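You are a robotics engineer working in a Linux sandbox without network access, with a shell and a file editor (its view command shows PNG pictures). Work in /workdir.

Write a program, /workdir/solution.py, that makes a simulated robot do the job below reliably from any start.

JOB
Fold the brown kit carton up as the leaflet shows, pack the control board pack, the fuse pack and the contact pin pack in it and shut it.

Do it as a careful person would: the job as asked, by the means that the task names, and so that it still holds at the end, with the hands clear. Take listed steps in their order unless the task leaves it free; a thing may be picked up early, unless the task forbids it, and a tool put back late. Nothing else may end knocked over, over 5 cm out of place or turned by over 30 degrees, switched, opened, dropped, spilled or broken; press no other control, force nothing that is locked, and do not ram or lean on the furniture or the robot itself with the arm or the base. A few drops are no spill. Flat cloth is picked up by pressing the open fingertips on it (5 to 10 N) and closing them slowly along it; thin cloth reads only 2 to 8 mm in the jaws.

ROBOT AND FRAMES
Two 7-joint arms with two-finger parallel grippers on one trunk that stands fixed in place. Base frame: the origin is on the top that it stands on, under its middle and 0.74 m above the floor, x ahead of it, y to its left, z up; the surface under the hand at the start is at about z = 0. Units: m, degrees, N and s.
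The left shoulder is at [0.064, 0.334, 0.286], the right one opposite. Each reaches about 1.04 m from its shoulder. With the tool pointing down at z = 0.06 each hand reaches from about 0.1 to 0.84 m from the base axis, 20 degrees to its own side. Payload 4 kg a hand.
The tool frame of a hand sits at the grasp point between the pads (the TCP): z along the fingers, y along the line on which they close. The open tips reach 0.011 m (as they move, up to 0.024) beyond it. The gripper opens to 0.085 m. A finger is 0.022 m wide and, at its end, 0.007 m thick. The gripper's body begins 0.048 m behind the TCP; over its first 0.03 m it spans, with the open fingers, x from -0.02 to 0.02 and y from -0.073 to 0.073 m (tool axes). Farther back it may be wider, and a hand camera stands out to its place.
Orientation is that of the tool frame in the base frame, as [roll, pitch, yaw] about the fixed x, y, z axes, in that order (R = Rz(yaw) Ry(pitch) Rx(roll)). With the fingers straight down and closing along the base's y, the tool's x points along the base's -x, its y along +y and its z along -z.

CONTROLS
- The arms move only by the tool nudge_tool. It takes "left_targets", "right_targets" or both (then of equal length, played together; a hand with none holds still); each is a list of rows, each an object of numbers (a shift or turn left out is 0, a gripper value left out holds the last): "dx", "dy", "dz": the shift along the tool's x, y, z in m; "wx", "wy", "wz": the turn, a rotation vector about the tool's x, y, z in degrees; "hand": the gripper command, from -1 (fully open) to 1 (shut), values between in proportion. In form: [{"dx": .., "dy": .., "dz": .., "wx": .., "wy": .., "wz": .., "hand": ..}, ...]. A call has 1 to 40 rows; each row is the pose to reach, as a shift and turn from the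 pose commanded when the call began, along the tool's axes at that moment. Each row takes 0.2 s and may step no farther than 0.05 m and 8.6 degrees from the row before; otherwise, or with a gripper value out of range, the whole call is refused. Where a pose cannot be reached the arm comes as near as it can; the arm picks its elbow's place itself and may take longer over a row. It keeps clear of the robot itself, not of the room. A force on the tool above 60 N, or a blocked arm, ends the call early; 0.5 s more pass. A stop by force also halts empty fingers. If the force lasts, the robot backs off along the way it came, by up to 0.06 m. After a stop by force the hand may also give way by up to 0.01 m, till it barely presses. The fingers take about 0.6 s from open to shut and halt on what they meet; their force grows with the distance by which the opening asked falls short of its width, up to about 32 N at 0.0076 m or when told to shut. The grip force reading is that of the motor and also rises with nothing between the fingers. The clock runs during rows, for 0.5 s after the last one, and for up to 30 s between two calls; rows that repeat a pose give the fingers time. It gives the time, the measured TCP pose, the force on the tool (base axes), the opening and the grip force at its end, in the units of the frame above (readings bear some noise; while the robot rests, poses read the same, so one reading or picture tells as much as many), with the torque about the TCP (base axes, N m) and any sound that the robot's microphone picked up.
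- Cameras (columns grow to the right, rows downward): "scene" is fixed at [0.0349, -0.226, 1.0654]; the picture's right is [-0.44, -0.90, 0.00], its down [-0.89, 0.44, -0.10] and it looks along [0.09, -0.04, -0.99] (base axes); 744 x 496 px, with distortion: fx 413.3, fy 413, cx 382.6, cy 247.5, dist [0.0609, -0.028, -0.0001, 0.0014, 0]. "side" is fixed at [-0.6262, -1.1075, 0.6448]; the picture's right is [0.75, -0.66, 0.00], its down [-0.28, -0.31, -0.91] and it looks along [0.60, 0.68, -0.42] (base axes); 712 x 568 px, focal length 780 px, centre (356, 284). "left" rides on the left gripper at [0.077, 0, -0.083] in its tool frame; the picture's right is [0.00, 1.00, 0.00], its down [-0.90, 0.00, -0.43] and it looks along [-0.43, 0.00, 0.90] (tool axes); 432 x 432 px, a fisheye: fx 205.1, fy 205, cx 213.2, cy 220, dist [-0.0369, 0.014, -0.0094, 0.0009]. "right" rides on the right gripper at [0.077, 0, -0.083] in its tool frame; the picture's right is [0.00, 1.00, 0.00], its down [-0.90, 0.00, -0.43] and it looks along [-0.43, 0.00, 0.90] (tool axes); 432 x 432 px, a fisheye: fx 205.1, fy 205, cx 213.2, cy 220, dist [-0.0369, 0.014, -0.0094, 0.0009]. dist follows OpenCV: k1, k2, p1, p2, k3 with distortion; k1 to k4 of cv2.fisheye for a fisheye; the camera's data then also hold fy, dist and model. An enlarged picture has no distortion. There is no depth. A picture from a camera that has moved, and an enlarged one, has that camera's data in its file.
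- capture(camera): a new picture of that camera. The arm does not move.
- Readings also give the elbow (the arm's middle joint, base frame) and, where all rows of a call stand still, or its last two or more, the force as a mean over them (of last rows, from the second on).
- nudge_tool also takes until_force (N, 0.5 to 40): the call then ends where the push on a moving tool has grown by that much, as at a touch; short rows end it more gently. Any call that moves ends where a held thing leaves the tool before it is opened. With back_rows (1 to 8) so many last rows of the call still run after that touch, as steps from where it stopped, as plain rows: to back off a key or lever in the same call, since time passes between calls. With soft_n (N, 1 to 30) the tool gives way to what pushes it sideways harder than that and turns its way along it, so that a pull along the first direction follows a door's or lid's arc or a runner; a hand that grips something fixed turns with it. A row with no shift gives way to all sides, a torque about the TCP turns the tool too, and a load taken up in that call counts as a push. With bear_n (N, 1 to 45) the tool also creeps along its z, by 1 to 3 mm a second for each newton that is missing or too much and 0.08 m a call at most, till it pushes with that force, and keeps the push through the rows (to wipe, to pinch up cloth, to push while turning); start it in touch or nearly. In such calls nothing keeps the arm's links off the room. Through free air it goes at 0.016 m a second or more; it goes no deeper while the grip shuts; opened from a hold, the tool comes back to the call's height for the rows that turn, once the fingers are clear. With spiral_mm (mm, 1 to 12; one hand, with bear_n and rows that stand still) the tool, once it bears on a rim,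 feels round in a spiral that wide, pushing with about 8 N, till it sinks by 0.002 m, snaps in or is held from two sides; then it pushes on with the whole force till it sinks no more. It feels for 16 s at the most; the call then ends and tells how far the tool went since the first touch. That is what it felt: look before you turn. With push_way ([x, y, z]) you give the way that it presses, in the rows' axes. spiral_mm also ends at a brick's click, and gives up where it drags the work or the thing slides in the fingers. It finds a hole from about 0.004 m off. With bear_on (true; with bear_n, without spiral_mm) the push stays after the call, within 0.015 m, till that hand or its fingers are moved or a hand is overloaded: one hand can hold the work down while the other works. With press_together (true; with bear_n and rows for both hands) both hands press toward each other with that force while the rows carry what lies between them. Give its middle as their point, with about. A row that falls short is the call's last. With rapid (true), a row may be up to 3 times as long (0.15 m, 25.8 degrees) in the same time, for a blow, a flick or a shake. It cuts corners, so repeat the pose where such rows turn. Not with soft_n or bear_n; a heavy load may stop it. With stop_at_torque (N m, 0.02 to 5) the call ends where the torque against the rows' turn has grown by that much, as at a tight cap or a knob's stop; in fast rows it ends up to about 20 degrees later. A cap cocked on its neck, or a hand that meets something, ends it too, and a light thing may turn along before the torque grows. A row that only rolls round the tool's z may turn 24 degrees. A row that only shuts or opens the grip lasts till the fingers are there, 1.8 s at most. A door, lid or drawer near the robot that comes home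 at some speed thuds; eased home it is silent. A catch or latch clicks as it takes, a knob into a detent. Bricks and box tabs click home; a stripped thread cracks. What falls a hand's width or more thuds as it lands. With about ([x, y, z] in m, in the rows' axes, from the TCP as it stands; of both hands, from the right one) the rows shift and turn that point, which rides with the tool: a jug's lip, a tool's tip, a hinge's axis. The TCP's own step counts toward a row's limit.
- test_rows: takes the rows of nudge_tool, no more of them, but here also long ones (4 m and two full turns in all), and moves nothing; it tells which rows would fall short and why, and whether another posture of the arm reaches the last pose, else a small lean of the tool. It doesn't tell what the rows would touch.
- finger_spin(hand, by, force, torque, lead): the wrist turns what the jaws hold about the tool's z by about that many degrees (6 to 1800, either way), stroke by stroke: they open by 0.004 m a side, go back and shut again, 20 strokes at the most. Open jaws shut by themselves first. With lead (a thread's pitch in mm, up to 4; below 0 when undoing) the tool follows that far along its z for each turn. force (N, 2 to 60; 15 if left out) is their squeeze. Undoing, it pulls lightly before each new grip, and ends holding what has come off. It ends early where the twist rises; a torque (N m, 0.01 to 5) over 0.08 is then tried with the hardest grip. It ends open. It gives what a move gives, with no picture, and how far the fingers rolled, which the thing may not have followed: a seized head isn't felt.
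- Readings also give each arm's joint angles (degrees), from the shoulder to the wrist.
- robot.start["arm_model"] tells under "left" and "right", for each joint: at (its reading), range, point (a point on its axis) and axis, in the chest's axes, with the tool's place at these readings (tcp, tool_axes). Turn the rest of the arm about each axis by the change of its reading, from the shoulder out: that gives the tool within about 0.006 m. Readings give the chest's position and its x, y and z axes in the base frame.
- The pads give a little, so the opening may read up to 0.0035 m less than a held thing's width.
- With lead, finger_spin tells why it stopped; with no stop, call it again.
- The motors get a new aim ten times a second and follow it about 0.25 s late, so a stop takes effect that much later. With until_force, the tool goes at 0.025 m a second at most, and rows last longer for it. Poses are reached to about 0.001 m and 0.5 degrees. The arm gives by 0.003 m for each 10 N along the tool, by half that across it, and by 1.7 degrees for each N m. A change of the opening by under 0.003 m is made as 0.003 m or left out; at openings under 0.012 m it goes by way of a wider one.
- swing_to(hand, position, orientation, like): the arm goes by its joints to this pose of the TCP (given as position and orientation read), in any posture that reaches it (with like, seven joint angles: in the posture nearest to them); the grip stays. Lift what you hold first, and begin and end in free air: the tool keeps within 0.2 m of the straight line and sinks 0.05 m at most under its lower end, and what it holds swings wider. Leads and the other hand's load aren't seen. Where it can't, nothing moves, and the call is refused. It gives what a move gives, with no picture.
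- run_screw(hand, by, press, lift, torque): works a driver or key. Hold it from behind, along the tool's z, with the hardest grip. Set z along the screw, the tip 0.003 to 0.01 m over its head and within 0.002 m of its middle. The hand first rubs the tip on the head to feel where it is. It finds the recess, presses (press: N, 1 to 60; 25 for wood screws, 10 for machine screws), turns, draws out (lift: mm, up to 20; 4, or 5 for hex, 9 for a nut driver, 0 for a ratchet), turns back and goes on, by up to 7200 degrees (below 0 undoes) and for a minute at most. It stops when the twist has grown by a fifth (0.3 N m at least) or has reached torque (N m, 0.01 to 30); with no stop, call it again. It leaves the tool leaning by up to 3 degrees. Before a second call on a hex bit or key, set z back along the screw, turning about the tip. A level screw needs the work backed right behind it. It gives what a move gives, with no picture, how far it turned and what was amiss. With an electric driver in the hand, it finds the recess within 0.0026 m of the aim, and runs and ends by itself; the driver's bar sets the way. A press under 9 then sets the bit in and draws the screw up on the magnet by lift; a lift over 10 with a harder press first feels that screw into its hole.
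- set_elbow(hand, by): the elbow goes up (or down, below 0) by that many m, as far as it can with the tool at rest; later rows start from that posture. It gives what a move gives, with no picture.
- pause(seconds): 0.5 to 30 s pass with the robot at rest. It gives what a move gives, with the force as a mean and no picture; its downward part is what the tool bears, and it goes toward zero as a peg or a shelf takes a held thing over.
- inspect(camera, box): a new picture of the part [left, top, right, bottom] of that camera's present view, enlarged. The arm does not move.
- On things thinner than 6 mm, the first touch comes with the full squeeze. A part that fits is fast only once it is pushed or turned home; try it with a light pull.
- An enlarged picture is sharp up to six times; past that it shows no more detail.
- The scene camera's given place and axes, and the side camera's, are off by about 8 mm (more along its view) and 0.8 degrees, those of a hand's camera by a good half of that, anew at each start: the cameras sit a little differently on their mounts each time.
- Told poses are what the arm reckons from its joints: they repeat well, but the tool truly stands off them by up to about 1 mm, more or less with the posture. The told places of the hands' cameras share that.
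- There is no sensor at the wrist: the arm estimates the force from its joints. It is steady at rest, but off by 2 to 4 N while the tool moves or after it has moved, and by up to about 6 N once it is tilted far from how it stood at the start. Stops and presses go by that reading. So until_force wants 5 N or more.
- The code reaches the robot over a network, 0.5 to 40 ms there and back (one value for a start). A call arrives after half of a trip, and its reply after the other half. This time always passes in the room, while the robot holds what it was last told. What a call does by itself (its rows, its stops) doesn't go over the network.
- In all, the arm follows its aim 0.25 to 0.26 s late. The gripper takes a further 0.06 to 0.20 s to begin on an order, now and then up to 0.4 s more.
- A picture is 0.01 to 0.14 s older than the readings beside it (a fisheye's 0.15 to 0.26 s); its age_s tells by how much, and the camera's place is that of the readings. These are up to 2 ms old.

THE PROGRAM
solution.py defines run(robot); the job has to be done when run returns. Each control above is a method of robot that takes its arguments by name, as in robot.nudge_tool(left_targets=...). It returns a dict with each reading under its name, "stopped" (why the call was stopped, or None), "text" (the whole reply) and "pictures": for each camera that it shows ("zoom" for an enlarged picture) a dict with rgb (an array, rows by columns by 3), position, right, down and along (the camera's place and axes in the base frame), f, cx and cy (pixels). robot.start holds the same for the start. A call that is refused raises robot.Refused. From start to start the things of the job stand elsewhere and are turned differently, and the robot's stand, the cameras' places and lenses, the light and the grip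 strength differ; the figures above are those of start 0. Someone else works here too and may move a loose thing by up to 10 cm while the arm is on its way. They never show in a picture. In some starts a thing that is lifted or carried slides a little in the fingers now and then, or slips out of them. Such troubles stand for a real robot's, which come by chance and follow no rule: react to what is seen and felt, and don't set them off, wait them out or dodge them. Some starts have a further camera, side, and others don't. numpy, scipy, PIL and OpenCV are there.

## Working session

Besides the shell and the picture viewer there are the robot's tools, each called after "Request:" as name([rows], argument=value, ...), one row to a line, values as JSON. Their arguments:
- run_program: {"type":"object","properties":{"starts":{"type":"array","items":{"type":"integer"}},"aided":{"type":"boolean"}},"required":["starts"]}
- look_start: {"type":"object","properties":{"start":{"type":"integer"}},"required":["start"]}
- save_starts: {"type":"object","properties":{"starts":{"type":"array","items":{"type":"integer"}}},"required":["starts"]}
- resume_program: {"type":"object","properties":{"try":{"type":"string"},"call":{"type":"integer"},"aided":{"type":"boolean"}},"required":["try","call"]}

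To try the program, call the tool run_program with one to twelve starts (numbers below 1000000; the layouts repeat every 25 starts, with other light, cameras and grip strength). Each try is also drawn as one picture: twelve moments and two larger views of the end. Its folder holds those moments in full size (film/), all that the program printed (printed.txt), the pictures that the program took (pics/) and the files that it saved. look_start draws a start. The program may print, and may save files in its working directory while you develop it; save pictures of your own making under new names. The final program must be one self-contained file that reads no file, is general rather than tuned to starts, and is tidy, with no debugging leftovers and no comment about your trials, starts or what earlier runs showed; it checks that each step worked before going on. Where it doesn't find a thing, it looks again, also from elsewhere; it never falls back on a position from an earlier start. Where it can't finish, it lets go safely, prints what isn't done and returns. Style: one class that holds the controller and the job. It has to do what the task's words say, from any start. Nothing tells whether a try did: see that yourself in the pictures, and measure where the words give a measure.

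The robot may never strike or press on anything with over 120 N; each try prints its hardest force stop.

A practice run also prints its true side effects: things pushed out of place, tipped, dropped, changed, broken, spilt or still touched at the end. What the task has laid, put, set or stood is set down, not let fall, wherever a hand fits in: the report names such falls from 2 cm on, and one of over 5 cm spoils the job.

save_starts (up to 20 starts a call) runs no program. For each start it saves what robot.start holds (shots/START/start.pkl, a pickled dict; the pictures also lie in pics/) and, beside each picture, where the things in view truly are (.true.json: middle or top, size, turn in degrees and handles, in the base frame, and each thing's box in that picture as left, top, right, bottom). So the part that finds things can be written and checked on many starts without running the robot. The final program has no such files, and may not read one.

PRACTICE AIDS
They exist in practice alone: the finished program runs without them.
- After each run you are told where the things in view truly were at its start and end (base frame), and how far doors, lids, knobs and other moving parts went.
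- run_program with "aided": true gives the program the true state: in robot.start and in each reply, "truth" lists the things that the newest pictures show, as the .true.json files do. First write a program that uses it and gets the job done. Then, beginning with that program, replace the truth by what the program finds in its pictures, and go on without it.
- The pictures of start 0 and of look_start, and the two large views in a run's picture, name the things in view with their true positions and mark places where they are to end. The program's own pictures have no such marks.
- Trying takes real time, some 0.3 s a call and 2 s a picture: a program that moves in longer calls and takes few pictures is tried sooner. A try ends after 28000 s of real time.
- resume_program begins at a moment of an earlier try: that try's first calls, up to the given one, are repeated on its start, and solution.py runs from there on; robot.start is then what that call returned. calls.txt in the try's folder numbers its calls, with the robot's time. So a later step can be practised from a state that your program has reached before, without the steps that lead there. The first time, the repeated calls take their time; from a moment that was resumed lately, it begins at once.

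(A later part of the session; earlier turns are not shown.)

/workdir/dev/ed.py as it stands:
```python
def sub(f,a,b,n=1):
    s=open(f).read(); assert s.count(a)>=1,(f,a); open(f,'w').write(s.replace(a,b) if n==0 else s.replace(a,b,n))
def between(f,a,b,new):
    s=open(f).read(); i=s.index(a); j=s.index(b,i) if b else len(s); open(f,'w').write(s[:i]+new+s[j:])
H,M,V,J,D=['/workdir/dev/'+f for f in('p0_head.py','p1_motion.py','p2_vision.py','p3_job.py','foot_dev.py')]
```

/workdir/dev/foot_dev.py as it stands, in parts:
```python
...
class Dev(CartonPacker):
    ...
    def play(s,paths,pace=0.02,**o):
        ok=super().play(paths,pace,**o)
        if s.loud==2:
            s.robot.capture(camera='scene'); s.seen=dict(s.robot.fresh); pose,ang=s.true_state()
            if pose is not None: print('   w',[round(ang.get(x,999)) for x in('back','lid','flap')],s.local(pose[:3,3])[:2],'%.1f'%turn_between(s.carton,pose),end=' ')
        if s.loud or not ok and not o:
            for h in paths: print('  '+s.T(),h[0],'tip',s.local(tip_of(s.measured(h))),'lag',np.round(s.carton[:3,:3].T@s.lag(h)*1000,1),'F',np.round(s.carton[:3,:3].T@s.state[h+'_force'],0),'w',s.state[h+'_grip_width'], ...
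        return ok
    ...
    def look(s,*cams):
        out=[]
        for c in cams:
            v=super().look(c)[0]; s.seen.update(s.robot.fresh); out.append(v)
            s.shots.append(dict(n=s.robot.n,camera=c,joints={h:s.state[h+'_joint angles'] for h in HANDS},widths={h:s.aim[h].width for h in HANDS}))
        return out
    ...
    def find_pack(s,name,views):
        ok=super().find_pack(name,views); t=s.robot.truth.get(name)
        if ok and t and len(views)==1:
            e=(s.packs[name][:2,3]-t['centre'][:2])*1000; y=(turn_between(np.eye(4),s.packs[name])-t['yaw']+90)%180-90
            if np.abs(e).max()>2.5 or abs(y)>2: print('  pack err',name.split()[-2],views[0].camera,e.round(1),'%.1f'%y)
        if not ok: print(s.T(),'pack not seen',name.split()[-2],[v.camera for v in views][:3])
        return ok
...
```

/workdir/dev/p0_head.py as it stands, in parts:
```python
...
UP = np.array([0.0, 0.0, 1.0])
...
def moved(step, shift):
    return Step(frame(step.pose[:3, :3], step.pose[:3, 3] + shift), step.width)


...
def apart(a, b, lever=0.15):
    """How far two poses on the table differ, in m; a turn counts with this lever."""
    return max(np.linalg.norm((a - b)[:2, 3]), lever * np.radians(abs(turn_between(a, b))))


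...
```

```bash
cd /workdir/dev; sed -n 680,960p p3_job.py; sed -n 28,140p p2_vision.py
```

```text
        if apart(self.leaflet, self.leaflet_home) > 0.04:
            raise Stuck("the leaflet does not get back to its place")

    # ------------------------------------------------------------------ the packs

    def grasp_moves(self, name, poses, grips, spare):
        """A hand comes down round a pack that lies at one of the poses (pose, cost)."""
        moves = []
        for (pose, cost), grip in product(poses, grips):
            hand, axis, sign, lean = grip
            closing = sign * pose[:3, axis]
            axes = tool_axes(closing, lean * np.cross(closing, UP))
            width = PACKS[name].size[axis]
            tip = pose[:3, 3] + (0.004 + FINGER_WIDTH / 2 * abs(axes[2, 0])) * UP + 0.004 * axes[:, 2] * (1, 1, 0)
            down = Step(tip_at(tip, axes, width).pose, min(WIDE, width + spare))
            moves.append(Move(hand, [moved(down, 0.1 * UP), moved(down, 0.05 * UP), down], cost + (lean / 25) ** 2, (grip, pose)))
        return moves

    def take_moves(self, name, grips):
        return self.grasp_moves(name, [(self.packs[name], 0)], grips, 0.007 if self.in_carton(self.packs[name]) else 0.022)

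    def put_plans(self, name, poses, grips):
        poses = [(shifted(pose, 0, 0, half), cost) for pose, cost in poses for half in (0, 180)]
        return self.lone_plans(self.grasp_moves(name, poses, grips, 0.007))

    def carry_plans(self, name, poses, axes):
        """The best way for one hand to take a pack up and to set it down at one of the poses; None if there is none."""
        self.update_obstacles(without=(name,))
        takes = {plan.move.tag[0]: plan for plan in self.lone_plans(self.take_moves(name, grips_along(axes)), 0.008)[::-1]}
        pairs = [(takes[put.move.tag[0]], put) for put in self.put_plans(name, poses, list(takes))]
        self.update_obstacles()
        return min(pairs, default=None, key=lambda pair: pair[0].cost + pair[1].cost + 0.1 * abs(pair[0].joints[0, 6] - pair[1].joints[0, 6]))

    def pick(self, name, take):
        """Takes a pack up. Tells whether it lay where it had been seen and is in the fingers."""
        grip, seen = take.move.tag
        hand, width = grip[0], PACKS[name].size[grip[1]]
        self.unpin()
        self.make_way(take)
        self.take_up(take)
        if not self.find_pack(name, self.look(hand)) or apart(self.packs[name], seen, 0.05) > 0.012:
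            return False
        above, _, down = self.take_moves(name, [grip])[0].steps
        self.play({hand: [above, moved(down, 0.028 * UP)]}, 0.03)
        if self.play({hand: [down]}, 0.008, until_force=12):
            self.grip(hand, width - 0.009)
            if abs(self.measured(hand).width - width + 0.001) < 0.004:
                self.carrying = hand
                del self.packs[name]
                self.update_obstacles()
            else:
                self.grip(hand, down.width)
        self.play({hand: [Step(above.pose, self.aim[hand].width)]}, 0.02)
        return self.holds()

    def holds(self):
        """Tells whether a pack is still in the fingers."""
        if self.carrying and self.measured(self.carrying).width < self.aim[self.carrying].width + 0.003:
            self.carrying = None
        return bool(self.carrying)

    def hover(self, put):
        """Carries the pack to above its place. Tells whether it is still held."""
        self.make_way(put)
        self.take_up(put._replace(move=put.move._replace(steps=[self.aim[put.move.hand]])))
        return self.holds()

    def set_down(self, hand, down, leeway=0.06):
        """Lowers the pack till it stands and lets it go, unless it meets something more than `leeway` too early."""
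        shut = self.aim[hand].width
        self.play({hand: [Step(moved(down, 0.06 * UP).pose, shut)]}, 0.02)
        self.play({hand: [Step(moved(down, -0.002 * UP).pose, shut)]}, 0.005, until_force=10)
        if (self.measured(hand).pose - down.pose)[2, 3] < leeway:
            self.carrying = None
            self.grip(hand, down.width)
        self.rise(hand, 0.11)

    def bare_places(self, name, swept, for_good):
        """Poses (pose, cost) for a pack on bare table off the swept points, in batches, the best first.

        If it is to stay there, they lie outside the area in which the carton is moved and worked on.
        """
        across, along = MAP[..., 0], MAP[..., 1] * np.sign(self.lengthwise[1])
        unused = ~((across > 0.03) & (across < 0.43) & (along > -0.38) & (along < 0.32) & for_good)
        unused[cells(np.concatenate([swept, *(self.pack_points(other) for other in self.packs if other != name)]))] = False
        room = np.minimum(np.minimum(self.open, self.inland) + 0.015, distance_in(unused))[::6, ::6]
        spots = MAP[::6, ::6][room > 0.065]
        to_arm = np.min([np.linalg.norm(spots[:, :2] - arm["points"][0, :2], axis=1) for arm in self.arms.values()], axis=0)
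        costs = (2 * np.linalg.norm(spots - self.packs[name][:3, 3], axis=1) + 40 * np.clip(0.09 - room[room > 0.065], 0, None)
                 + 30 * np.clip(0.26 - to_arm, 0, None) + 20 * np.clip(np.abs(spots[:, 0] - 0.22) - 0.13, 0, None))
        costs += 20 * np.clip(0.4 - np.abs(spots[:, 1]), 0, None) + 1.2 * (spots @ self.lengthwise > 0) if for_good else 4 * np.abs(spots[:, 1])
        return ([(on_table(*spots[k, :2], yaw), costs[k]) for k in batch for yaw in (0, 90)]
                for batch in np.array_split(np.argsort(costs), 1 + len(costs) // 12))

    def set_aside(self, name, swept, next_grips=()):
        """Carries a pack to a bare place off the swept points: for good, or to where one of the next grips can take it over."""
        def ways_to(poses):
            if next_grips:
                self.update_obstacles(without=(name,))
                takes = self.lone_plans(self.grasp_moves(name, poses, next_grips, 0.03), 0.004)
                poses = list({id(plan.move.tag[1]): (plan.move.tag[1], plan.cost) for plan in takes[::-1]}.values())
            return poses and self.carry_plans(name, poses, [axis for axis in (0, 1) if PACKS[name].size[axis] < WIDE - 0.015])

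        for _ in range(4):
            plans = next(filter(None, map(ways_to, self.bare_places(name, swept, not next_grips))), None)
            if not plans:
                raise Stuck(f"no hand can set the {name} aside")
            take, put = plans
            if self.pick(name, take) and self.hover(put):
                self.set_down(put.move.hand, put.move.steps[-1])
                self.packs[name] = put.move.tag[1]
                if self.find_pack(name, self.look(put.move.hand)):
                    return self.update_obstacles()
            self.seek_pack(name)
        raise Stuck(f"the {name} cannot be set aside")

    def place_of(self, name):
        pack = PACKS[name]
        length = self.across if pack.across else self.lengthwise
        return frame(np.column_stack([length, np.cross(UP, length), UP]), self.at(*pack.place, CARD))

    def places_for(self, name):
        """A pack's place, and others close by that may leave the fingers more room; with what each costs."""
        return [(shifted(self.place_of(name), x, y, 0), 600 * abs(x + y)) for x, y in ((0, 0), (0.004, 0), (-0.004, 0), (0, 0.003), (0, -0.003))]

    def bring_in_reach(self, name, axes):
        """Moves a pack to where a hand that reaches its place can take it; or the carton, if no hand reaches that place."""
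        self.update_obstacles(without=(name,))
        grips = list(dict.fromkeys(put.move.tag[0] for put in self.put_plans(name, self.places_for(name), grips_along(axes))))
        self.update_obstacles()
        if grips:
            self.set_aside(name, self.carton_points(), grips[:6])
        else:
            self.slide_to(self.station_for(self.folds()[-1]))

    def carry_in(self, name):
        """Carries a pack to its place in the carton. Tells whether it was set down and is seen there."""
        axes = [0 if PACKS[name].across else 1]
        plans = self.carry_plans(name, self.places_for(name), axes)
        if not plans:
            if apart(self.packs[name], self.place_of(name), 0.03) > 0.012:
                self.bring_in_reach(name, axes)
            return False
        (take, put), hand, self.planned = plans, plans[0].move.hand, self.carton
        if not self.pick(name, take):
            return False
        while put and self.hover(put):
            self.track()
            if apart(self.carton, self.planned) < 0.015:
                self.set_down(hand, self.corrected(put.move.steps[-1]), 0.014)
                if not self.holds():
                    self.packs[name] = self.place_of(name)
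                    return self.find_pack(name, self.look(hand))
                break
            put, self.planned = next(iter(self.put_plans(name, self.places_for(name), [take.move.tag[0]])), None), self.carton
        if self.holds() and self.hover(take):
            self.set_down(hand, take.move.steps[-1])
        return False

    def pack(self, name):
        """Packs a pack, and sets it right if it has landed too far from its place."""
        if name not in self.packs:
            self.seek_pack(name)
        for allowed in (0.006, 0.006, 0.008, 0.01, 0.012, 0.012, 0.012):
            if not self.carry_in(name):
                self.seek_pack(name)
            if apart(self.packs[name], self.place_of(name), 0.03) < allowed:
                self.packed[name] = np.linalg.inv(self.carton) @ self.packs.pop(name)
                return self.update_obstacles()
        raise Stuck(f"the {name} does not get to its place")

    # ------------------------------------------------------------------ the job

    def folds(self):
        """The folds in their order; the last one shuts the carton."""
        def plain(_, move):
            self.perform(move.hand, move.tag)

        sides = [Fold(f"{end} side", self.side_works, self.lift, {f"{end} side": 89, f"{end} front ear": -32, f"{end} back ear": -32}, 78)
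                 for end in ("far", "near")]
        ears = [Fold(f"{end} {which} ear", self.ear_works, plain, {f"{end} {which} ear": 85}, 55)
                for end, which in product(("far", "near"), ("front", "back"))]
        return [*sides, *ears,
                Fold("inner", self.bend_works, self.lift, {"inner": 42, "rim": 6}, 24),
                Fold("inner", self.pinch_works, plain, {"inner": 63, "rim": 4}, 45),
                Fold("front", self.front_works, self.lift, {"front": 45}, 25),
                Fold("rim", self.roll_works, self.roll, {"front": 90, "rim": 85, "inner": 95, "far side": 89, "near side": 89,
                                                         "far front ear": 90, "near front ear": 90}, 0),
                Fold("flap", self.flap_works, self.lift, {"flap": 50}, 38),
                *(Fold(f"{end} wing", self.wing_works, self.lift, {f"{end} wing": 93}, 80) for end in ("near", "far")),
                Fold("back", self.lid_works, plain, {"back": 37, "lid": -4}, 25),
                Fold("lid", self.shut_works, self.shut, {"lid": 91, "back": 88, "flap": 91}, 80)]

    def make(self, fold):
        """Makes a fold and looks at it; makes it again if it has not taken, or if the carton slid away under the hand."""
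        trouble, may_slide = "the carton does not stay in its place", fold.name in (*FRONT, *LID[:2])
        for _ in range(6):
            plan, pin = self.make_room(fold)
            before, finished = self.angles, False
            try:
                if not self.stage(plan, pin):
                    self.unpin()
                    continue
                staged = self.carton
                fold.play(fold.name, plan.move)
                self.angles, finished, trouble = {**self.angles, **fold.after}, True, f"the {fold.name} does not stay folded"
            except Stuck as reason:
                trouble = str(reason)
                if self.aim[plan.move.hand].width < plan.move.steps[0].width:
                    self.grip(plan.move.hand, 0.025)
                self.hands_off()
            self.track(folded=[name for name, angle in fold.after.items() if name in (fold.name, "lid") or abs(angle - before[name]) > 12])
            if finished and self.angles[fold.name] >= fold.least and self.angles["lid"] > -30:
                if may_slide or apart(self.carton, staged) < 0.008:
                    self.setbacks = 0
                    return
                may_slide = True
                self.unpin()
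            self.setbacks += 1
        raise Stuck(trouble)

    def hands_off(self):
        """Sets down what is carried, and takes both hands up off the work."""
        if self.holds():
            now = self.measured(self.carrying)
            self.set_down(self.carrying, moved(Step(now.pose, now.width + 0.012), (0.004 - tip_of(now)[2]) * UP), np.inf)
        rise = max(0.015, 0.1 - min(tip_of(self.aim[hand])[2] for hand in HANDS))
        if not self.play({hand: [moved(self.aim[hand], rise * UP)] for hand in HANDS}):
            for hand in HANDS:
                self.rise(hand)
        self.pinning = None

    def attempt(self, steps):
        """Takes the steps (name, action) in their order; if one fails, tells what is not done. Ends with the hands off."""
        try:
            while steps:
                steps[0][1]()
                steps.pop(0)
        except Exception as reason:
            print(f"Stopped, since {reason}. Not done: {', '.join(dict(steps))}.")
        self.hands_off()

    def run(self):
        *folds, shutting = self.folds()
        self.attempt([("finding the carton", self.survey), ("making room at the leaflet", self.set_leaflet_back),
                      ("laying the blank out", lambda: self.slide_to(self.station_for(folds[0]))),
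                      *((f"folding the {fold.name}", partial(self.make, fold)) for fold in folds),
                      ("making room to shut the carton", partial(self.make_room, shutting)),
                      *((f"packing the {name}", partial(self.pack, name)) for name in PACKS),
                      ("shutting the carton", partial(self.make, shutting)), ("setting the carton clear", self.set_carton_clear)])
        self.attempt([("putting the leaflet back", self.restore_leaflet)])
        return view

    def look(self, *cameras):
        """Pictures are older than the readings, so the arms first come to rest."""
        self.note(self.robot.pause(seconds=0.5))
        return [self.view_of(camera, self.robot.capture(camera=camera)["pictures"][camera]) for camera in cameras]

    def pixels(self, view, points, error=None):
        """Where points show in a view, given how far its camera sits off its told pose."""
        error = self.camera_errors[view.camera] if error is None else error
        axes = view.pose[:3, :3] @ Rotation.from_rotvec(error[3:]).as_matrix()
        local = (points - apply(view.pose, error[:3])) @ axes
        lens, k = view.lens, view.lens.get("dist", (0,) * 5)
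        if lens.get("model") == "fisheye":
            radius = np.hypot(local[..., :1], local[..., 1:2]) + 1e-9
            angle = np.arctan2(radius, local[..., 2:])
            flat = local[..., :2] / radius * angle * np.polyval([*k[::-1], 1], np.minimum(angle, 1.15) ** 2)
        else:
            flat = local[..., :2] / np.maximum(local[..., 2:], 0.01)
            square = np.minimum((flat ** 2).sum(-1, keepdims=True), 1.5)
            skew = np.array([k[3], k[2]])
            flat = flat * (np.polyval([k[4], k[1], k[0], 1], square) + 2 * (flat @ skew)[..., None]) + square * skew
        return flat * (lens["f"], lens.get("fy", lens["f"])) + (lens["cx"], lens["cy"])

    def kinds_at(self, view, points):
        return sample(view.kinds, self.pixels(view, points))

    def search(self, views, probes, seeds, yaws, pitch):
        """Places a thing on the table. A probe is some of its points and what each kind of pixel counts there.

        Starts at the seeds, `pitch` apart, with all the yaws. Gives the best pose and its score per point and view.
        """
        points = np.concatenate([probe for probe, _ in probes])
        gains = np.array([[gain.get(kind, 0) for kind in KINDS] for probe, gain in probes for _ in probe], np.float32)
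        tries = np.array([(x, y, yaw) for (x, y) in seeds[:, :2] for yaw in yaws])
        steps = np.array(list(product((0, -1, 1), repeat=3))) * (pitch, pitch, yaws[1] - yaws[0])
        for finer in range(6):
            stride = 1 + int(len(tries) * len(points) // 600000)
            some, angles = np.arange(0, len(points), stride), np.radians(tries[:, 2:])
            x, y, z = points[some].T
            placed = np.stack(np.broadcast_arrays(tries[:, :1] + np.cos(angles) * x - np.sin(angles) * y,
                                                  tries[:, 1:2] + np.sin(angles) * x + np.cos(angles) * y, z), -1)
            scores = np.mean([gains[some, self.kinds_at(view, placed)].mean(1) for view in views], axis=0)
            best = tries[np.argsort(-scores)[:6 if finer else 20]]
            tries = (best[:, None] + steps / 2 ** (finer + 1)).reshape(-1, 3)
        return on_table(*best[0]), scores.max()

    def seeds(self, views, kind, height, pitch, least=0.02):
        """Places on the table, `pitch` apart, round which at least this share of a view is of the kind."""
        stride = int(round(pitch / CELL))
        seen = np.max([self.kinds_at(view, MAP + height * UP) == kind for view in views], axis=0)
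        share = cv2.blur(seen.astype(np.float32), (4 * stride + 1,) * 2)
        return MAP[::stride, ::stride][share[::stride, ::stride] > least]

    # ------------------------------------------------------------------ finding things

    def find_carton(self, views, turned=180):
        """Looks all over the table for the carton, as it is folded now and turned by so much at most. Tells whether it is in view."""
        upright, angles = frame(self.carton[:3, :3], CARD / 2 * UP), self.angles
        probes = [(self.carton_points(upright)[::3], {BROWN: 1, TABLE: -1.5})]
        seeds, found = self.seeds(views, BROWN, 0.02, 0.02, 0.15), [(15, self.carton)]
        for first in range(-turned, turned, 60) if len(seeds) else ():
            self.carton = self.search(views, probes, seeds, np.arange(first, first + 60, 10), 0.02)[0] @ upright
            agreeing = self.fit(views, (0.02, 0.01, 0.005), {})
            self.angles = angles
            found.append((agreeing / (1 + 10 * self.mismatch(views)), self.carton))
        best = max(found, key=lambda pair: pair[0])
        self.carton = best[1]
        return best is not found[0]

    def find_pack(self, name, views):
        """Looks for a white label in a border of the pack's colour. Tells whether it is in view."""
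        kind, (length, width, height) = PACKS[name][:2]
        ground = {TABLE: -1, BROWN: -1}
        probes = [(border(rectangle(length - 0.004, width - 0.004, height), 0.003), {kind: 1.5, **ground}),
                  (border(rectangle(0.74 * length, 0.72 * width, height), 0.003), {WHITE: 1, BY_ARM: 1, kind: 0.3, **ground}),
                  (border(rectangle(length + 0.005, width + 0.005, height), 0.004), {TABLE: 0.5, BROWN: 0.5, WHITE: -0.5})]
        best = (None, 0.45, None)
        for view in views:
            seeds = self.seeds([view], kind, height, 0.01, 0.04)
            if len(seeds):
                found = self.search([view], probes, seeds, np.arange(0, 180, 20), 0.01)
                best = max(best, (*found, view), key=lambda entry: entry[1])
        pose, _, view = best
        if pose is None:
            return False
        pose[2, 3] = CARD * self.in_carton(pose)
        pose = self.centre_on_label(view, pose, length, width, height)
        self.packs[name] = shifted(pose, 0, 0, 180 * (abs(turn_between(self.packs.get(name, pose), pose)) > 90))
        return True

    def in_carton(self, pose):
        return (np.abs(apply(np.linalg.inv(self.carton), pose[:3, 3])[:2]) < (0.09, 0.075)).all()

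    def centre_on_label(self, view, pose, length, width, height):
        """Shifts a pack's pose to where its label stands out most from its border."""
        rings = [border(rectangle(0.88 * length + more, 0.84 * width + more, height), 0.002) for more in (-0.003, 0.003)]
        for pitch in (0.003, 0.0012, 0.0005):
            poses = [shifted(pose, pitch * x, pitch * y, 800 * pitch * yaw) for x, y, yaw in product(range(-3, 4), range(-3, 4), (0, -1, 1))]
            label, rim = (sample(view.colours, self.pixels(view, np.array([apply(one, ring) for one in poses]))).min(-1).mean(1) for ring in rings)
            pose = poses[(label - rim).argmax()] if (label - rim).max() > 12 else pose
        return pose

    def seek_pack(self, name):
        """Looks for a pack from above, then with the arms out of the way, then from near by all over the table."""
        found = self.find_pack(name, self.look("scene")) or self.find_pack(name, self.look_from_afar())
        for y, x in product((0, 0.3, -0.3, 0.55, -0.55), (0.25, 0.0)):
            found = found or self.find_pack(name, self.look_from(HANDS, np.array([x, y, 0]), range(0, 360, 45), 0.25))
        if not found:
            raise Stuck(f"the {name} is not to be seen")
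        self.update_obstacles()

    def find_leaflet(self, views, seeds, yaw):
```

```bash
cd /workdir/dev; cat p0_head.py; sed -n 1,92p p1_motion.py
```

```text
"""Folds the kit carton up as its leaflet shows, packs the three packs in it and shuts it."""
import re
from collections import namedtuple
from functools import partial
from itertools import product

import cv2
import numpy as np
from scipy.optimize import least_squares
from scipy.spatial import cKDTree
from scipy.spatial.transform import Rotation

HANDS = ("left", "right")
OTHER = {"left": "right", "right": "left"}
UP = np.array([0.0, 0.0, 1.0])
WIDE = 0.085                                    # full opening of a gripper
FINGER_WIDTH, FINGER_THICK = 0.022, 0.007
CARD = 0.003                                    # thickness of the card
FAIR = 4.0                                      # plans that cost less keep well clear of limits and things
KINDS = UNKNOWN, TABLE, BROWN, WHITE, BY_ARM, PINK, GREEN, BLUE = range(8)   # what a pixel shows


def _both_halves(half):
    return half + [(-u, v) for u, v in reversed(half)]


def _blank():
    """The flat blank in mm; u runs across it, v from the front wall to the lid.

    For each panel: its parent, a point of its crease, the way from the crease outward, its outline.
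    """
    def strip(parent, way, half):
        return parent, (0, half[0][1]), (0, way), _both_halves(half)

    panels = {
        "floor": (None, (0, 0), (0, 1), _both_halves([(91.5, -76.7), (91.5, 76.7)])),
        "front": strip("floor", -1, [(93, -76.7), (93, -124.7)]),
        "rim": strip("front", -1, [(88.7, -124.7), (88.7, -131.2)]),
        "inner": strip("rim", -1, [(88.5, -131.2), (85.7, -176.2), (68, -176.2), (66, -179.5),
                                   (35, -179.5), (33, -176.2)]),
        "back": strip("floor", 1, [(91.5, 76.7), (91.5, 124.5)]),
        "lid": strip("back", 1, [(87.3, 124.5), (87.3, 267.6)]),
        "flap": strip("lid", 1, [(82, 267.6), (70.7, 307)]),
    }
    for sign, end in ((1, "far"), (-1, "near")):
        for name, parent, crease, way, outline in (
            ("side", "floor", (91.5, 0), (1, 0), [(91.5, -73.5), (139.5, -73.5), (139.5, 73.5), (91.5, 73.5)]),
            ("front ear", end + " side", (116, -73.3), (0, -1),
             [(94.6, -73.3), (137.5, -73.3), (137.5, -111.5), (127.5, -131.7), (94.6, -131.7)]),
            ("back ear", end + " side", (116, 73.3), (0, 1),
             [(94.6, 73.3), (137.5, 73.3), (137.5, 107.5), (127.5, 127.5), (94.6, 127.5)]),
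            ("wing", "lid", (87, 210), (1, 0),
             [(87, 131), (95, 132.5), (103, 138), (112, 148), (120, 160), (127, 175), (127, 245.5), (87, 260)]),
        ):
            panels[f"{end} {name}"] = (parent, (sign * crease[0], crease[1]), (sign * way[0], way[1]),
                                       [(sign * u, v) for u, v in outline])
    return panels


Panel = namedtuple("Panel", "parent crease way outline")
PANELS = {name: Panel(parent, np.array([*crease, 0.0]) / 1000, np.array([*way, 0.0]),
                      np.array([(u, v, 0.0) for u, v in outline]) / 1000)
          for name, (parent, crease, way, outline) in _blank().items()}

# The packs in the order of packing: colour; length, width and height; where each goes in the carton (u, v);
# and whether it lies there with its length across, in which case it is gripped by its ends.
Pack = namedtuple("Pack", "kind size place across")
PACKS = {"control board pack": Pack(GREEN, (0.085, 0.056, 0.020), (-0.035, -0.013), False),
         "fuse pack": Pack(PINK, (0.060, 0.040, 0.018), (0.033, 0.045), True),
         "contact pin pack": Pack(BLUE, (0.065, 0.036, 0.018), (0.037, -0.020), False)}
LEAFLET = np.array([(0, -0.21, 0), (0, 0.21, 0), (0.135, 0.21, 0.265), (0.135, -0.21, 0.265)])   # its leaning face
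LEAFLET_DEPTH = 0.193

CELL = 0.005                                    # the map of the table
MAP = np.stack(np.meshgrid(np.arange(-0.4, 0.7, CELL), np.arange(-0.9, 0.9, CELL), 0.0, indexing="ij"), -1)[:, :, 0]

# Balls round a hand, in its tool frame: x, y, z, radius, and the share of the opening that adds to y.
HAND_BALLS = np.array(
    [(0, s * y, z, r, s * k) for s in (1, -1) for y, z, r, k in
     ((0.004, 0.010, 0.012, 0.5), (0.008, -0.012, 0.014, 0.5), (0.020, -0.036, 0.020, 0.4), (0.040, -0.062, 0.022, 0.15))]
    + [(0, 0, -0.075, 0.038, 0), (0, 0, -0.12, 0.042, 0), (0, 0, -0.17, 0.044, 0), (0, 0, -0.215, 0.044, 0),
       (0, 0, -0.26, 0.046, 0), (0.082, 0, -0.092, 0.022, 0), (-0.05, 0, -0.066, 0.02, 0), (-0.05, 0, -0.095, 0.02, 0),
       (0.055, 0.025, -0.16, 0.026, 0), (0.055, -0.025, -0.16, 0.026, 0),
       (0.02, 0, 0.008, 0.03, 0), (-0.02, 0, 0.008, 0.03, 0)])
FINGER_BALLS, LOAD_BALLS = [0, 1, 4, 5], [len(HAND_BALLS) - 2, len(HAND_BALLS) - 1]
ARM_BALLS = [(1, 3, k) for k in (0.3, 0.48, 0.66, 0.84, 1.0)] + [(3, 5, k) for k in (0.2, 0.4, 0.6, 0.8, 1.0)]
RADII = np.r_[HAND_BALLS[:, 3], [0.05] * len(ARM_BALLS)]
KEEP_OFF = np.r_[HAND_BALLS[:, 3], [0.085] * 5, [0.05] * 5]      # the radii between one arm and the other

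Step = namedtuple("Step", "pose width")                  # a tool pose and the opening that goes with it
Stroke = namedtuple("Stroke", "steps pace hold", defaults=[0])   # steps played in one go, then a rest in s
Move = namedtuple("Move", "hand steps cost tag")         # one way to do a stroke
Plan = namedtuple("Plan", "move joints balls cost")      # that way, with the arm's postures along it
# A two-handed step: the ways to do it, the ways to hold the carton meanwhile, the panels that it moves,
# and whether the carton is held by its rim.
Work = namedtuple("Work", "moves pins moving by_rim", defaults=[(), False])
# A fold: its crease, the works that can make it, how one is played, the angles that it leaves, the least that will do.
Fold = namedtuple("Fold", "name works play after least")
# A picture: the camera's name, pose and lens; each pixel's colour and kind.
View = namedtuple("View", "camera pose lens colours kinds")
LID = ("back", "lid", "flap", "far wing", "near wing")
FRONT = ("front", "rim", "inner")


class Stuck(Exception):
    """A step of the job cannot be done."""


def unit(v):
    v = np.asarray(v, float)
    return v / np.linalg.norm(v, axis=-1, keepdims=True)


def turn(axis, degrees):
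    x, y, z = axis
    cross = np.array([[0, -z, y], [z, 0, -x], [-y, x, 0]]) / np.sqrt(x * x + y * y + z * z)
    return np.eye(3) + np.sin(np.radians(degrees)) * cross + (1 - np.cos(np.radians(degrees))) * cross @ cross


def frame(axes, origin):
    pose = np.eye(4)
    pose[:3, :3], pose[:3, 3] = axes, origin
    return pose


def apply(pose, points):
    return np.asarray(points, float) @ pose[:3, :3].T + pose[:3, 3]


def moved(step, shift):
    return Step(frame(step.pose[:3, :3], step.pose[:3, 3] + shift), step.width)


def tool_axes(closing, lean=(0, 0, 0)):
    """Fingers down and closing along `closing`; then the wrist leans along `lean`, by its length in degrees."""
    y = unit(closing)
    axes = np.column_stack([np.cross(y, -UP), y, -UP])
    size = np.linalg.norm(lean)
    return turn(np.cross(UP, lean), size) @ axes if size > 1e-9 else axes


def tip_length(width):
    """How far the fingertips reach beyond the TCP at this opening."""
    return 0.024 - 0.057 * (1 - np.sqrt(1 - (width / 0.114 - 0.087) ** 2))


def tip_at(point, axes, width=0.0):
    return Step(frame(axes, np.asarray(point) - tip_length(width) * axes[:, 2]), width)


def tip_of(step):
    return apply(step.pose, (0, 0, tip_length(step.width)))


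def tip_corner(axes, toward):
    """From the middle of the shut fingertips to their edge or corner that reaches farthest that way."""
    share = np.clip(unit(toward) @ axes[:, :2] / 0.05, -1, 1)
    return axes[:, :2] @ (share * (FINGER_WIDTH / 2, FINGER_THICK))


def open_tip(axes, finger, toward):
    """From the middle between the wide open fingertips to the point of the one on the `finger` side
    that reaches farthest that way."""
    side = np.sign(axes[:, 1] @ finger)
    corners = np.array([(x, side * (WIDE / 2 + y), z) for x in (-0.01, 0.01) for y, z in ((0, 0), (0.007, 0), (0.0115, -0.003))]) @ axes.T
    reach = corners @ unit(toward)
    return corners[reach > reach.max() - 0.0005].mean(0)


def hand_balls(pose, width, loaded=False):
    """Middles of the balls that enclose a hand, for any array of poses."""
    width = np.broadcast_to(width, pose.shape[:-2])[..., None]
    local = np.broadcast_to(HAND_BALLS[:, :3], pose.shape[:-2] + (len(HAND_BALLS), 3)).copy()
    local[..., 1] += width * HAND_BALLS[:, 4]
    local[..., FINGER_BALLS, 2] += tip_length(width) - 0.024
    if not loaded:
        local[..., LOAD_BALLS, :] = (0, 0, -0.12)
    return local @ np.swapaxes(pose[..., :3, :3], -1, -2) + pose[..., None, :3, 3]


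def hand_gap(steps, points):
    """Least gap between a hand at any of these steps and the points."""
    balls = hand_balls(np.array([step.pose for step in steps]), np.array([step.width for step in steps]))
    return (np.linalg.norm(balls[:, :, None] - points, axis=-1).min(-1, initial=1) - HAND_BALLS[:, 3]).min()


def grips_along(axes):
    """Grips on a pack: the hand, the pack's axis to close along, its sign, and the lean of the wrist."""
    return list(product(HANDS, axes, (1, -1), (0, -16, 16, -26, 26, -33, 33, -38, 38, -44, 44)))


def move_of(hand, strokes, cost):
    strokes = [Stroke(*stroke) for stroke in strokes]
    return Move(hand, [step for stroke in strokes for step in stroke.steps], cost, strokes)


def steps_between(a, b, length, degrees=7.0):
    """Even steps from a to b (without a), with the fingertips on a straight line."""
    spin = Rotation.from_matrix(a.pose[:3, :3].T @ b.pose[:3, :3]).as_rotvec()
    start, end = tip_of(a), tip_of(b)
    count = int(max(np.linalg.norm(end - start) / length, np.degrees(np.linalg.norm(spin)) / degrees) - 1e-6) + 1
    return [tip_at(start + k * (end - start), a.pose[:3, :3] @ Rotation.from_rotvec(k * spin).as_matrix(),
                   a.width + k * (b.width - a.width)) for k in np.arange(1, count + 1) / count]


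def key_steps(steps, count):
    """So many of the steps, in their order; each takes the tool and the wrist farthest from those picked before."""
    poses = np.array([step.pose for step in steps])
    marks = np.concatenate([poses[:, :3, 3], poses[:, :3, 3] - 0.3 * poses[:, :3, 2]], axis=1)
    gaps, picked = np.linalg.norm(marks[:, None] - marks, axis=-1), [0]
    while len(picked) < count:
        picked.append(gaps[picked].min(0).argmax())
    return [steps[k] for k in sorted(picked)]


def on_table(x, y, yaw):
    return frame(turn(UP, yaw), (x, y, 0))


def shifted(pose, x, y, yaw):
    """A pose turned about its own origin and shifted, both in the plane of the table."""
    return frame(turn(UP, yaw) @ pose[:3, :3], pose[:3, 3] + (x, y, 0))


def turn_between(a, b):
    spin = b[:3, :3] @ a[:3, :3].T
    return np.degrees(np.arctan2(spin[1, 0], spin[0, 0]))


def apart(a, b, lever=0.15):
    """How far two poses on the table differ, in m; a turn counts with this lever."""
    return max(np.linalg.norm((a - b)[:2, 3]), lever * np.radians(abs(turn_between(a, b))))


def toward(a, b, share):
    return shifted(a, *(share * (b - a)[:2, 3]), share * turn_between(a, b))


def poses_between(a, b, count):
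    return [toward(a, b, share) for share in np.linspace(0, 1, count)]


def panel_pose(name, angles):
    """Takes a panel's points in the flat blank to where they are with the creases at these angles."""
    panel = PANELS[name]
    if panel.parent is None:
        return np.eye(4)
    fold = turn((panel.way[1], -panel.way[0], 0), angles.get(name, 0.0))
    return panel_pose(panel.parent, angles) @ frame(fold, panel.crease - fold @ panel.crease)


def rectangle(length, width, height):
    return np.array([(1, 1, 2), (-1, 1, 2), (-1, -1, 2), (1, -1, 2)]) * (length, width, height) / 2


def border(outline, pitch):
    """Points about `pitch` apart round an outline."""
    return np.concatenate([np.linspace(a, b, int(np.linalg.norm(b - a) / pitch) + 1, endpoint=False)
                           for a, b in zip(outline, np.roll(outline, -1, axis=0))])


def fill(outline, pitch):
    """Points about `pitch` apart over a flat convex outline."""
    middle = np.mean(outline, axis=0)
    rings = int(np.linalg.norm(outline - middle, axis=1).max() / pitch) + 1
    return np.concatenate([middle[None]] + [border(middle + k * (outline - middle), pitch) for k in np.arange(1, rings + 1) / rings])


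def cells(points):
    """The map's cells under these points."""
    index = np.round((np.asarray(points)[..., :2] - MAP[0, 0, :2]) / CELL).astype(int)
    return tuple(np.moveaxis(np.clip(index, 0, np.array(MAP.shape[:2]) - 1), -1, 0))


def distance_in(area):
    """For each cell of the map, how far it lies inside the area."""
    return CELL * cv2.distanceTransform(area.astype(np.uint8), cv2.DIST_L2, 5)


def distance_to(points):
    """For each cell of the map, how far it lies from the nearest of the points."""
    area = np.ones(MAP.shape[:2], bool)
    area[cells(points)] = False
    return distance_in(area)


def sample(picture, pixels):
    pixels = np.clip(pixels, -9, 9999).astype(np.float32)
    if picture.dtype == np.float32:
        return cv2.remap(picture, pixels, None, cv2.INTER_LINEAR)
    column, row = np.moveaxis(np.round(pixels).astype(int), -1, 0)
    inside = (row >= 0) & (row < picture.shape[0]) & (column >= 0) & (column < picture.shape[1])
    return picture[row * inside, column * inside] * inside


OUTLINES = {name: border(panel.outline, 0.007) for name, panel in PANELS.items()}
SURFACES = {name: fill(panel.outline, 0.014) for name, panel in PANELS.items()}
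LEAFLET_BASE = fill(np.array([*LEAFLET[:2], (LEAFLET_DEPTH, 0.21, 0), (LEAFLET_DEPTH, -0.21, 0)]), 0.015)
LEAFLET_POINTS = np.concatenate([fill(LEAFLET, 0.015), LEAFLET_BASE])


class CartonPacker:
    def __init__(self, robot):
        self.robot = robot
        self.state = robot.start
        self.sounds = []
        self.aim = {hand: self.measured(hand) for hand in HANDS}
        self.arms = {hand: self.read_arm(hand) for hand in HANDS}
        self.mounts = self.mount_balls()
        self.random = np.random.default_rng(0)
        self.pinning = None          # (hand, spot on the blank) while a hand pins the carton down
        self.setbacks = 0            # how often the present fold has not taken; each time a good grip counts for more
        self.carrying = None         # the hand that holds a pack
        self.carton = frame(np.eye(3), CARD / 2 * UP)    # from the blank's (u, v, up) to the base frame
        self.planned = self.carton   # where the carton was when the present moves were planned
        self.angles = dict.fromkeys(PANELS, 0.0)         # crease angles in degrees
        self.leaflet = self.leaflet_home = on_table(9, 9, 0)     # the pose of the leaflet's foot, now and at the start
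        self.clutter = np.zeros((0, 3))                  # points on other things that lie around
        self.packs = {}              # the pose of each loose pack that has been found
        self.packed = {}             # the pose, in the carton, of each pack that is in its place
        self.casts = {}              # each camera's colour cast
        self.camera_errors = {camera: np.zeros(6) for camera in ("scene", *HANDS)}
        self.wall = (UP, 9.0)        # the way to the room's wall, and how far off it is
        self.inland = self.open = np.zeros(MAP.shape[:2])   # how far a place is from the table's edge, and from things
        self.update_obstacles()

    # ------------------------------------------------------------------ readings and plain moves

    def note(self, reply):
        self.state = reply
        self.sounds += [line for line in reply["text"].splitlines() if "click" in line]
        return reply

    def measured(self, hand):
        axes = Rotation.from_euler("xyz", self.state[hand + "_orientation"], degrees=True).as_matrix()
        return Step(frame(axes, self.state[hand + "_position"]), min(WIDE, self.state[hand + "_grip_width"]))

    def joints(self, hand):
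        return np.radians(self.state[hand + "_joint angles"])

    def lag(self, hand):
        """How far the tool stands off its aim, which tells what pushes on it."""
        return self.measured(hand).pose[:3, 3] - self.aim[hand].pose[:3, 3]

    def play(self, paths, pace=0.02, **options):
        """Moves the hands through their steps, `pace` m a row at most. Tells whether all were reached."""
        rows = {}
        for hand, steps in paths.items():
            rows[hand] = [row for a, b in zip([self.aim[hand], *steps], steps) for row in steps_between(a, b, pace)]
        first, count = 0, max(map(len, rows.values()))
        while first < count:
            batch = {hand: [steps[min(k, len(steps) - 1)] for k in range(first, min(count, first + 40))]
                     for hand, steps in rows.items()}
            targets = {hand + "_targets": [self.row(hand, step) for step in steps] for hand, steps in batch.items()}
            reply = self.note(self.robot.nudge_tool(**targets, **options))
            short = bool(reply["stopped"]) or "out of reach" in reply["text"]
            for hand, steps in batch.items():
                self.aim[hand] = Step(self.measured(hand).pose, steps[-1].width) if short else steps[-1]
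            card_slid = re.search(r"stopped in row (\d+).*held thing left", reply["text"])
            if card_slid and not self.carrying:
                done = first + int(card_slid[1])
                for hand, steps in rows.items():
                    self.aim[hand] = Step(self.aim[hand].pose, steps[min(done, len(steps)) - 1].width)
                return done >= count or self.play({hand: steps[min(done, len(steps) - 1):] for hand, steps in rows.items()}, pace, **options)
            if short:
                return False
            first += 40
        return True

    def row(self, hand, step):
        change = np.linalg.inv(self.aim[hand].pose) @ step.pose
        spin = Rotation.from_matrix(change[:3, :3]).as_rotvec(degrees=True)
        values = (*change[:3, 3], *spin, np.clip(1 - 2 * step.width / WIDE, -1, 1))
        return dict(zip(("dx", "dy", "dz", "wx", "wy", "wz", "hand"), map(float, values)))

    def grip(self, hand, width):
        step = Step(self.aim[hand].pose, width)
        self.note(self.robot.nudge_tool(**{hand + "_targets": [self.row(hand, step)]}))
        self.aim[hand] = step

    def swing(self, hand, joints):
        pose = self.forward(hand, joints)[0]
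        try:
            reply = self.note(self.robot.swing_to(
                hand=hand, position=pose[:3, 3].tolist(), like=np.degrees(joints).tolist(),
                orientation=Rotation.from_matrix(pose[:3, :3]).as_euler("xyz", degrees=True).tolist()))
        except self.robot.Refused:
            return False
        self.aim[hand] = Step(self.measured(hand).pose if reply["stopped"] else pose, self.aim[hand].width)
        return not reply["stopped"] and np.abs(self.joints(hand) - joints).max() < 0.25

    # ------------------------------------------------------------------ kinematics
```

```bash
cd /workdir/dev; cp -r /workdir/dev /tmp/dev_bak12 2>/dev/null; cat > /tmp/e.py <<'EOF'
from ed import *
sub(J,'''        self.play({hand: [above, moved(down, 0.028 * UP)]}, 0.03)
        if self.play({hand: [down]}, 0.008, until_force=12):
''','''        self.play({hand: [above, moved(down, 0.028 * UP)]}, 0.03)
        seen = self.packs[name]
        stayed = not self.find_pack(name, self.look(hand)) or apart(self.packs[name], seen, 0.03) < 0.009
        if stayed and self.play({hand: [down]}, 0.008, until_force=12):
''')
EOF
PYTHONPATH=. python3 /tmp/e.py; cat foot_dev.py; cat t0.py; cat foot_final.py; cat mk.sh mkfinal.sh; ls ../runs/083_start118 ../runs/083_start118/pics
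```

```text
import time as _t, os
from PIL import Image
np.set_printoptions(precision=4,suppress=True,linewidth=200)
_LOG=open('log.txt','w')
def print(*a,end='\n'):
    _LOG.write(' '.join(map(str,a))+end);_LOG.flush()
    if str(a[0]).startswith('Stopped') and not isinstance(_s.exc_info()[1],Stuck):
        import traceback; _LOG.write(traceback.format_exc()); _LOG.flush()
class Spy:
    def __init__(s,r): s.r=r;s.start=r.start;s.Refused=r.Refused;s.truth={};s.n=0;s.take(r.start);s.verbose=False
    def take(s,r):
        s.fresh={t['name'].replace('brown kit carton ',''):t for t in r.get('truth') or []}; s.truth.update(s.fresh)
    def __getattr__(s,k):
        def f(**a):
            try: r=getattr(s.r,k)(**a)
            except s.Refused as e:
                print('  REFUSED',k,a.get('hand'),str(e)[:160]); raise
            s.n+=1; s.take(r)
            ex=[l for l in r['text'].split('\n') if not l.startswith(('time','left_','right_','chest','left joints','right joints')) and 'of its own' not in l]
            ex=[e for e in ex if e and e!='taken' and 'stops so far' not in e and 'as much as was asked' not in e]
            if ex: print('  #%d'%s.n,k,[e[:200] for e in ex])
            return r
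        return f
class Dev(CartonPacker):
    loud=False; rescue=False; watch=None; show=()
    def __init__(s,robot):
        super().__init__(Spy(robot)); s.pics0=robot.start['pictures']; s.records=[]; s.aided=bool(robot.start.get('truth')); s.c0=_t.process_time()
    def T(s): return '#%d t%.0f c%.0f'%(s.robot.n,s.state['time'],_t.process_time()-s.c0)
    def local(s,p): return np.round(apply(np.linalg.inv(s.carton),p)*1000+(0,0,1.5),1)
    def play(s,paths,pace=0.02,**o):
        ok=super().play(paths,pace,**o)
        if s.loud==2:
            s.robot.capture(camera='scene'); s.seen=dict(s.robot.fresh); pose,ang=s.true_state()
            if pose is not None: print('   w',[round(ang.get(x,999)) for x in('back','lid','flap')],s.local(pose[:3,3])[:2],'%.1f'%turn_between(s.carton,pose),end=' ')
        if s.loud or not ok and not o:
            for h in paths: print('  '+s.T(),h[0],'tip',s.local(tip_of(s.measured(h))),'lag',np.round(s.carton[:3,:3].T@s.lag(h)*1000,1),'F',np.round(s.carton[:3,:3].T@s.state[h+'_force'],0),'w',s.state[h+'_grip_width'],'' if ok else 'SHORT')
        return ok
    def names(s,side):
        far='right' if side>0 else 'left'; near='left' if side>0 else 'right'
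        m={'front':'front wall','rim':'wall top','inner':'inner wall','back':'back wall','lid':'lid','flap':'lid flap'}
        for e,t in(('far',far),('near',near)):
            m.update({e+' side':t+' side',e+' front ear':t+' front ear',e+' back ear':t+' back ear',e+' wing':t+' lid wing'})
        return m
    def look(s,*cams):
        out=[]
        for c in cams:
            v=super().look(c)[0]; s.seen.update(s.robot.fresh); out.append(v)
            s.shots.append(dict(n=s.robot.n,camera=c,joints={h:s.state[h+'_joint angles'] for h in HANDS},widths={h:s.aim[h].width for h in HANDS}))
        return out
    seen={}; shots=[]
    def true_state(s):
        seen=s.seen; T=seen.get('brown kit carton')
        if not T: return None,{}
        a=np.radians(T['yaw']); side=1 if np.cos(a)>0 else -1; c=np.array(T['centre'][:2]); src=[(0,0)];dst=[c]
        for n,p in(('front wall',(0,-.0767)),('back wall',(0,.0767)),('right side',(.0916,0)),('left side',(-.0916,0))):
            if n in seen: src.append(p);dst.append(seen[n]['pivot'][:2])
        def res(x):
            R=np.array([[np.cos(x[2]),-np.sin(x[2])],[np.sin(x[2]),np.cos(x[2])]])
            return np.r_[(np.array(src)@R.T+x[:2]-dst).ravel(),0.1*(x[2]-a)]
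        x=least_squares(res,[*c,a]).x; a=x[2]
        return frame(np.column_stack([side*np.array([np.cos(a),np.sin(a),0]),(-np.sin(a),np.cos(a),0),UP]),(*x[:2],CARD/2)),{k:seen[n]['now'] for k,n in s.names(side).items() if n in seen}
    def report(s,what,folded=(),failed=False):
        pose,ang=s.true_state()
        if pose is None: print(s.T(),what,s.carton[:2,3],{k:round(s.angles[k]) for k in folded}); return
        e=np.round((s.carton-pose)[:2,3]*1000,1); y=turn_between(pose,s.carton)
        off={k:(round(s.angles[k]),round(v)) for k,v in ang.items() if k in folded or abs(s.angles[k]-v)>(14 if 'ear' in k or k in('rim','inner') else 5)}
        bad=failed or apart(pose,s.carton)>0.004 or any(abs(a-b)>20 for k,(a,b) in off.items() if k not in('rim','inner'))
        if bad or off or apart(pose,s.carton)>0.0025 or what!='track': print(s.T(),'BADVISION' if bad else '',what,pose[:2,3].round(3),'%.0f'%np.degrees(pose[1,0]),'err',e,'%.1f'%y,off or '','shots%d'%len(s.shots) if len(s.shots)>2 else '')
        if bad and s.rescue: s.carton=pose; s.angles={**s.angles,**ang}; s.update_obstacles()
        return pose,ang
    def track(s,folded=()):
        s.seen={}; s.shots=[]; rec=dict(n=s.robot.n,carton=s.carton,angles=s.angles,folded=list(folded),errors=dict(s.camera_errors),casts=dict(s.casts),shots=s.shots); failed=False; old=s.carton
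        try: super().track(folded)
        except Stuck as e:
            print(s.T(),'TRACK FAILED',e); failed=True
            if not(s.aided and s.rescue): raise
        finally:
            rec['got']=(s.carton,s.angles); rec['truth']=s.true_state(); s.records.append(rec); _p.dump(s.records,open('records.pkl','wb'))
        s.report('moved%.0f'%(1000*apart(old,s.carton)) if apart(old,s.carton)>0.005 else 'track',folded,failed)
    def survey(s):
        try: super().survey()
        except Stuck as e:
            print('SURVEY FAILED',e); raise
        s.report('survey'); len(s.packs)<3 and print('packs',list(s.packs))
        _p.dump({k:getattr(s,k) for k in('wall','inland','open','clutter','leaflet','packs','carton','camera_errors')},open('map.pkl','wb'))
    def find_pack(s,name,views):
        ok=super().find_pack(name,views); t=s.robot.truth.get(name)
        if ok and t and len(views)==1:
            e=(s.packs[name][:2,3]-t['centre'][:2])*1000; y=(turn_between(np.eye(4),s.packs[name])-t['yaw']+90)%180-90
            if np.abs(e).max()>2.5 or abs(y)>2: print('  pack err',name.split()[-2],views[0].camera,e.round(1),'%.1f'%y)
        if not ok: print(s.T(),'pack not seen',name.split()[-2],[v.camera for v in views][:3])
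        return ok
    def track_leaflet(s,last):
        e=s.leaflet; super().track_leaflet(last); t=s.robot.truth.get('leaflet'); f=lambda p:'%s %.1f'%(p[:2,3].round(3),turn_between(np.eye(4),p))
        if t: p=on_table(*t['centre'][:2],t['yaw']+90); t=f(shifted(p,*(-.0965*p[:2,0]),0))+' tilt %s'%t['tilt']
        print(s.T(),'leaflet from',f(last),'aim',f(e),'seen',f(s.leaflet),'true',t)
    def zoom(s,cam,p,half=0.16):
        c=s.pics0.get(cam) or s.pics0['scene']; cam=cam if cam in s.pics0 else 'scene'
        q=(np.array(p)-c['position'])@np.array([c['right'],c['down'],c['along']]).T
        u,v,w=c['cx']+c['f']*q[0]/q[2],c['cy']+c['f']*q[1]/q[2],c['f']*half/q[2]; H,W=c['rgb'].shape[:2]
        s.robot.inspect(camera=cam,box=[int(max(0,u-w)),int(max(0,v-.75*w)),int(min(W-1,u+w)),int(min(H-1,v+.75*w))])
    def route(s,hand,goal,width,direct,ceiling=None):
        r=super().route(hand,goal,width,direct,ceiling)
        if ceiling and (not r and ceiling>.3 or r and os.environ.get('V')): print(s.T(),'low route',ceiling,r and len(r),s.forward(hand,s.joints(hand))[0][:2,3].round(2),s.forward(hand,goal)[0][:2,3].round(2))
        return r
    def stage(s,plan,pin):
        z=lambda st:' '.join('%.1f'%v for v in s.carton[:3,:2].T@st.pose[:3,2])+' '+'uv'[int(abs(s.lengthwise@st.pose[:3,1])>.7)]
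        print(s.T(),'==',s.now,plan.move.hand[0],z(plan.move.steps[0]),'c%.1f'%plan.cost,*(('pin','%.2f,%.2f'%pin.move.tag[:2],z(pin.move.steps[0]),'c%.1f'%pin.cost) if pin else ()))
        return super().stage(plan,pin)
    def do(s,hand,stroke,shift=0.0):
        w=s.watch and s.watch(s,stroke)
        if not w: return super().do(hand,stroke,shift)
        n,names=w; parts=[stroke.steps[k:k+n] for k in range(0,len(stroke.steps),n)]
        for k,p in enumerate(parts):
            super().do(hand,Stroke(p,stroke.pace,stroke.hold if k==len(parts)-1 else 0),shift)
            s.robot.capture(camera=hand); s.seen=dict(s.robot.fresh); ang=s.true_state()[1]
            print('   w',hand[0],s.local(tip_of(s.measured(hand))),'lag',np.round(s.carton[:3,:3].T@s.lag(hand)*1000,1),'F',np.round(s.carton[:3,:3].T@s.state[hand+'_force'],0),'%.0f'%(1000*s.state[hand+'_grip_width']),[round(ang.get(x,999)) for x in names])
    def make(s,fold):
        s.now=fold.name; s.works=fold.works.__name__; super().make(fold); s.save()
        if fold.name in('near back ear','rim','lid'): s.zoom('side',s.at(0,0,0.03),0.17)
    def shut(s,*a):
        s.loud=2*s.aided
        try: super().shut(*a)
        finally: s.loud=False
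    def save(s): _p.dump({k:{h:tuple(v) for h,v in s.aim.items()} if k=='aim' else getattr(s,k) for k in STATE},open('state%d.pkl'%s.robot.n,'wb'))
    def load(s,path):
        for k,v in _p.load(open(path,'rb')).items(): setattr(s,k,{h:Step(*x) for h,x in v.items()} if k=='aim' else v)
        s.pics0={'scene':s.robot.capture(camera='scene')['pictures']['scene']}; s.aided=True; s.update_obstacles()
    def hands_off(s):
        e=_s.exc_info()[1]
        if e: print(s.T(),'TROUBLE',e)
        super().hands_off()
    def station_for(s,fold):
        p=super().station_for(fold); print(s.T(),'station',fold.name,p[:2,3].round(3),'%.0f'%np.degrees(p[1,0]),'here' if p is s.carton else ''); return p
    def set_aside(s,name,swept,g=()):
        super().set_aside(name,swept,g); print(s.T(),'aside',name.split()[-2],s.packs[name][:2,3].round(2))
    def pack(s,name):
        super().pack(name); print(s.T(),'packed',name.split()[-2],(s.packed[name][:2,3]*1000).round(0)); s.save()
STATE=('aim','pinning','carrying','carton','planned','angles','leaflet','leaflet_home','clutter','packs','packed','casts','camera_errors','wall','inland','open')
import pickle as _p, sys as _s
def run(robot):
    d=Dev(robot)
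    try: trial(d)
    except Stuck as e: print('STUCK',e)
    except Exception:
        import traceback; print(traceback.format_exc())
    print(d.T(),'END')
def trial(d): d.run()


def run(robot):
    CartonPacker(robot).run()
#!/bin/bash
cd /workdir; cat dev/p0_head.py dev/p1_motion.py $(ls dev/p2_vision.py 2>/dev/null) dev/p3_job.py dev/foot_dev.py dev/${1:-t.py} > solution.py; python3 -m py_compile solution.py
#!/bin/bash
cd /workdir; cat dev/p0_head.py dev/p1_motion.py dev/p2_vision.py dev/p3_job.py dev/foot_final.py > solution.py; python3 -m py_compile solution.py
../runs/083_start118:
calls.txt
film
film.png
log.txt
pics
printed.txt
solution.py

../runs/083_start118/pics:
077_left.json
077_left.png
078_left.json
078_left.png
079_left.json
079_left.png
082_left.json
082_left.png
084_left.json
084_left.png
086_left.json
086_left.png
089_left.json
089_left.png
091_left.json
091_left.png
```

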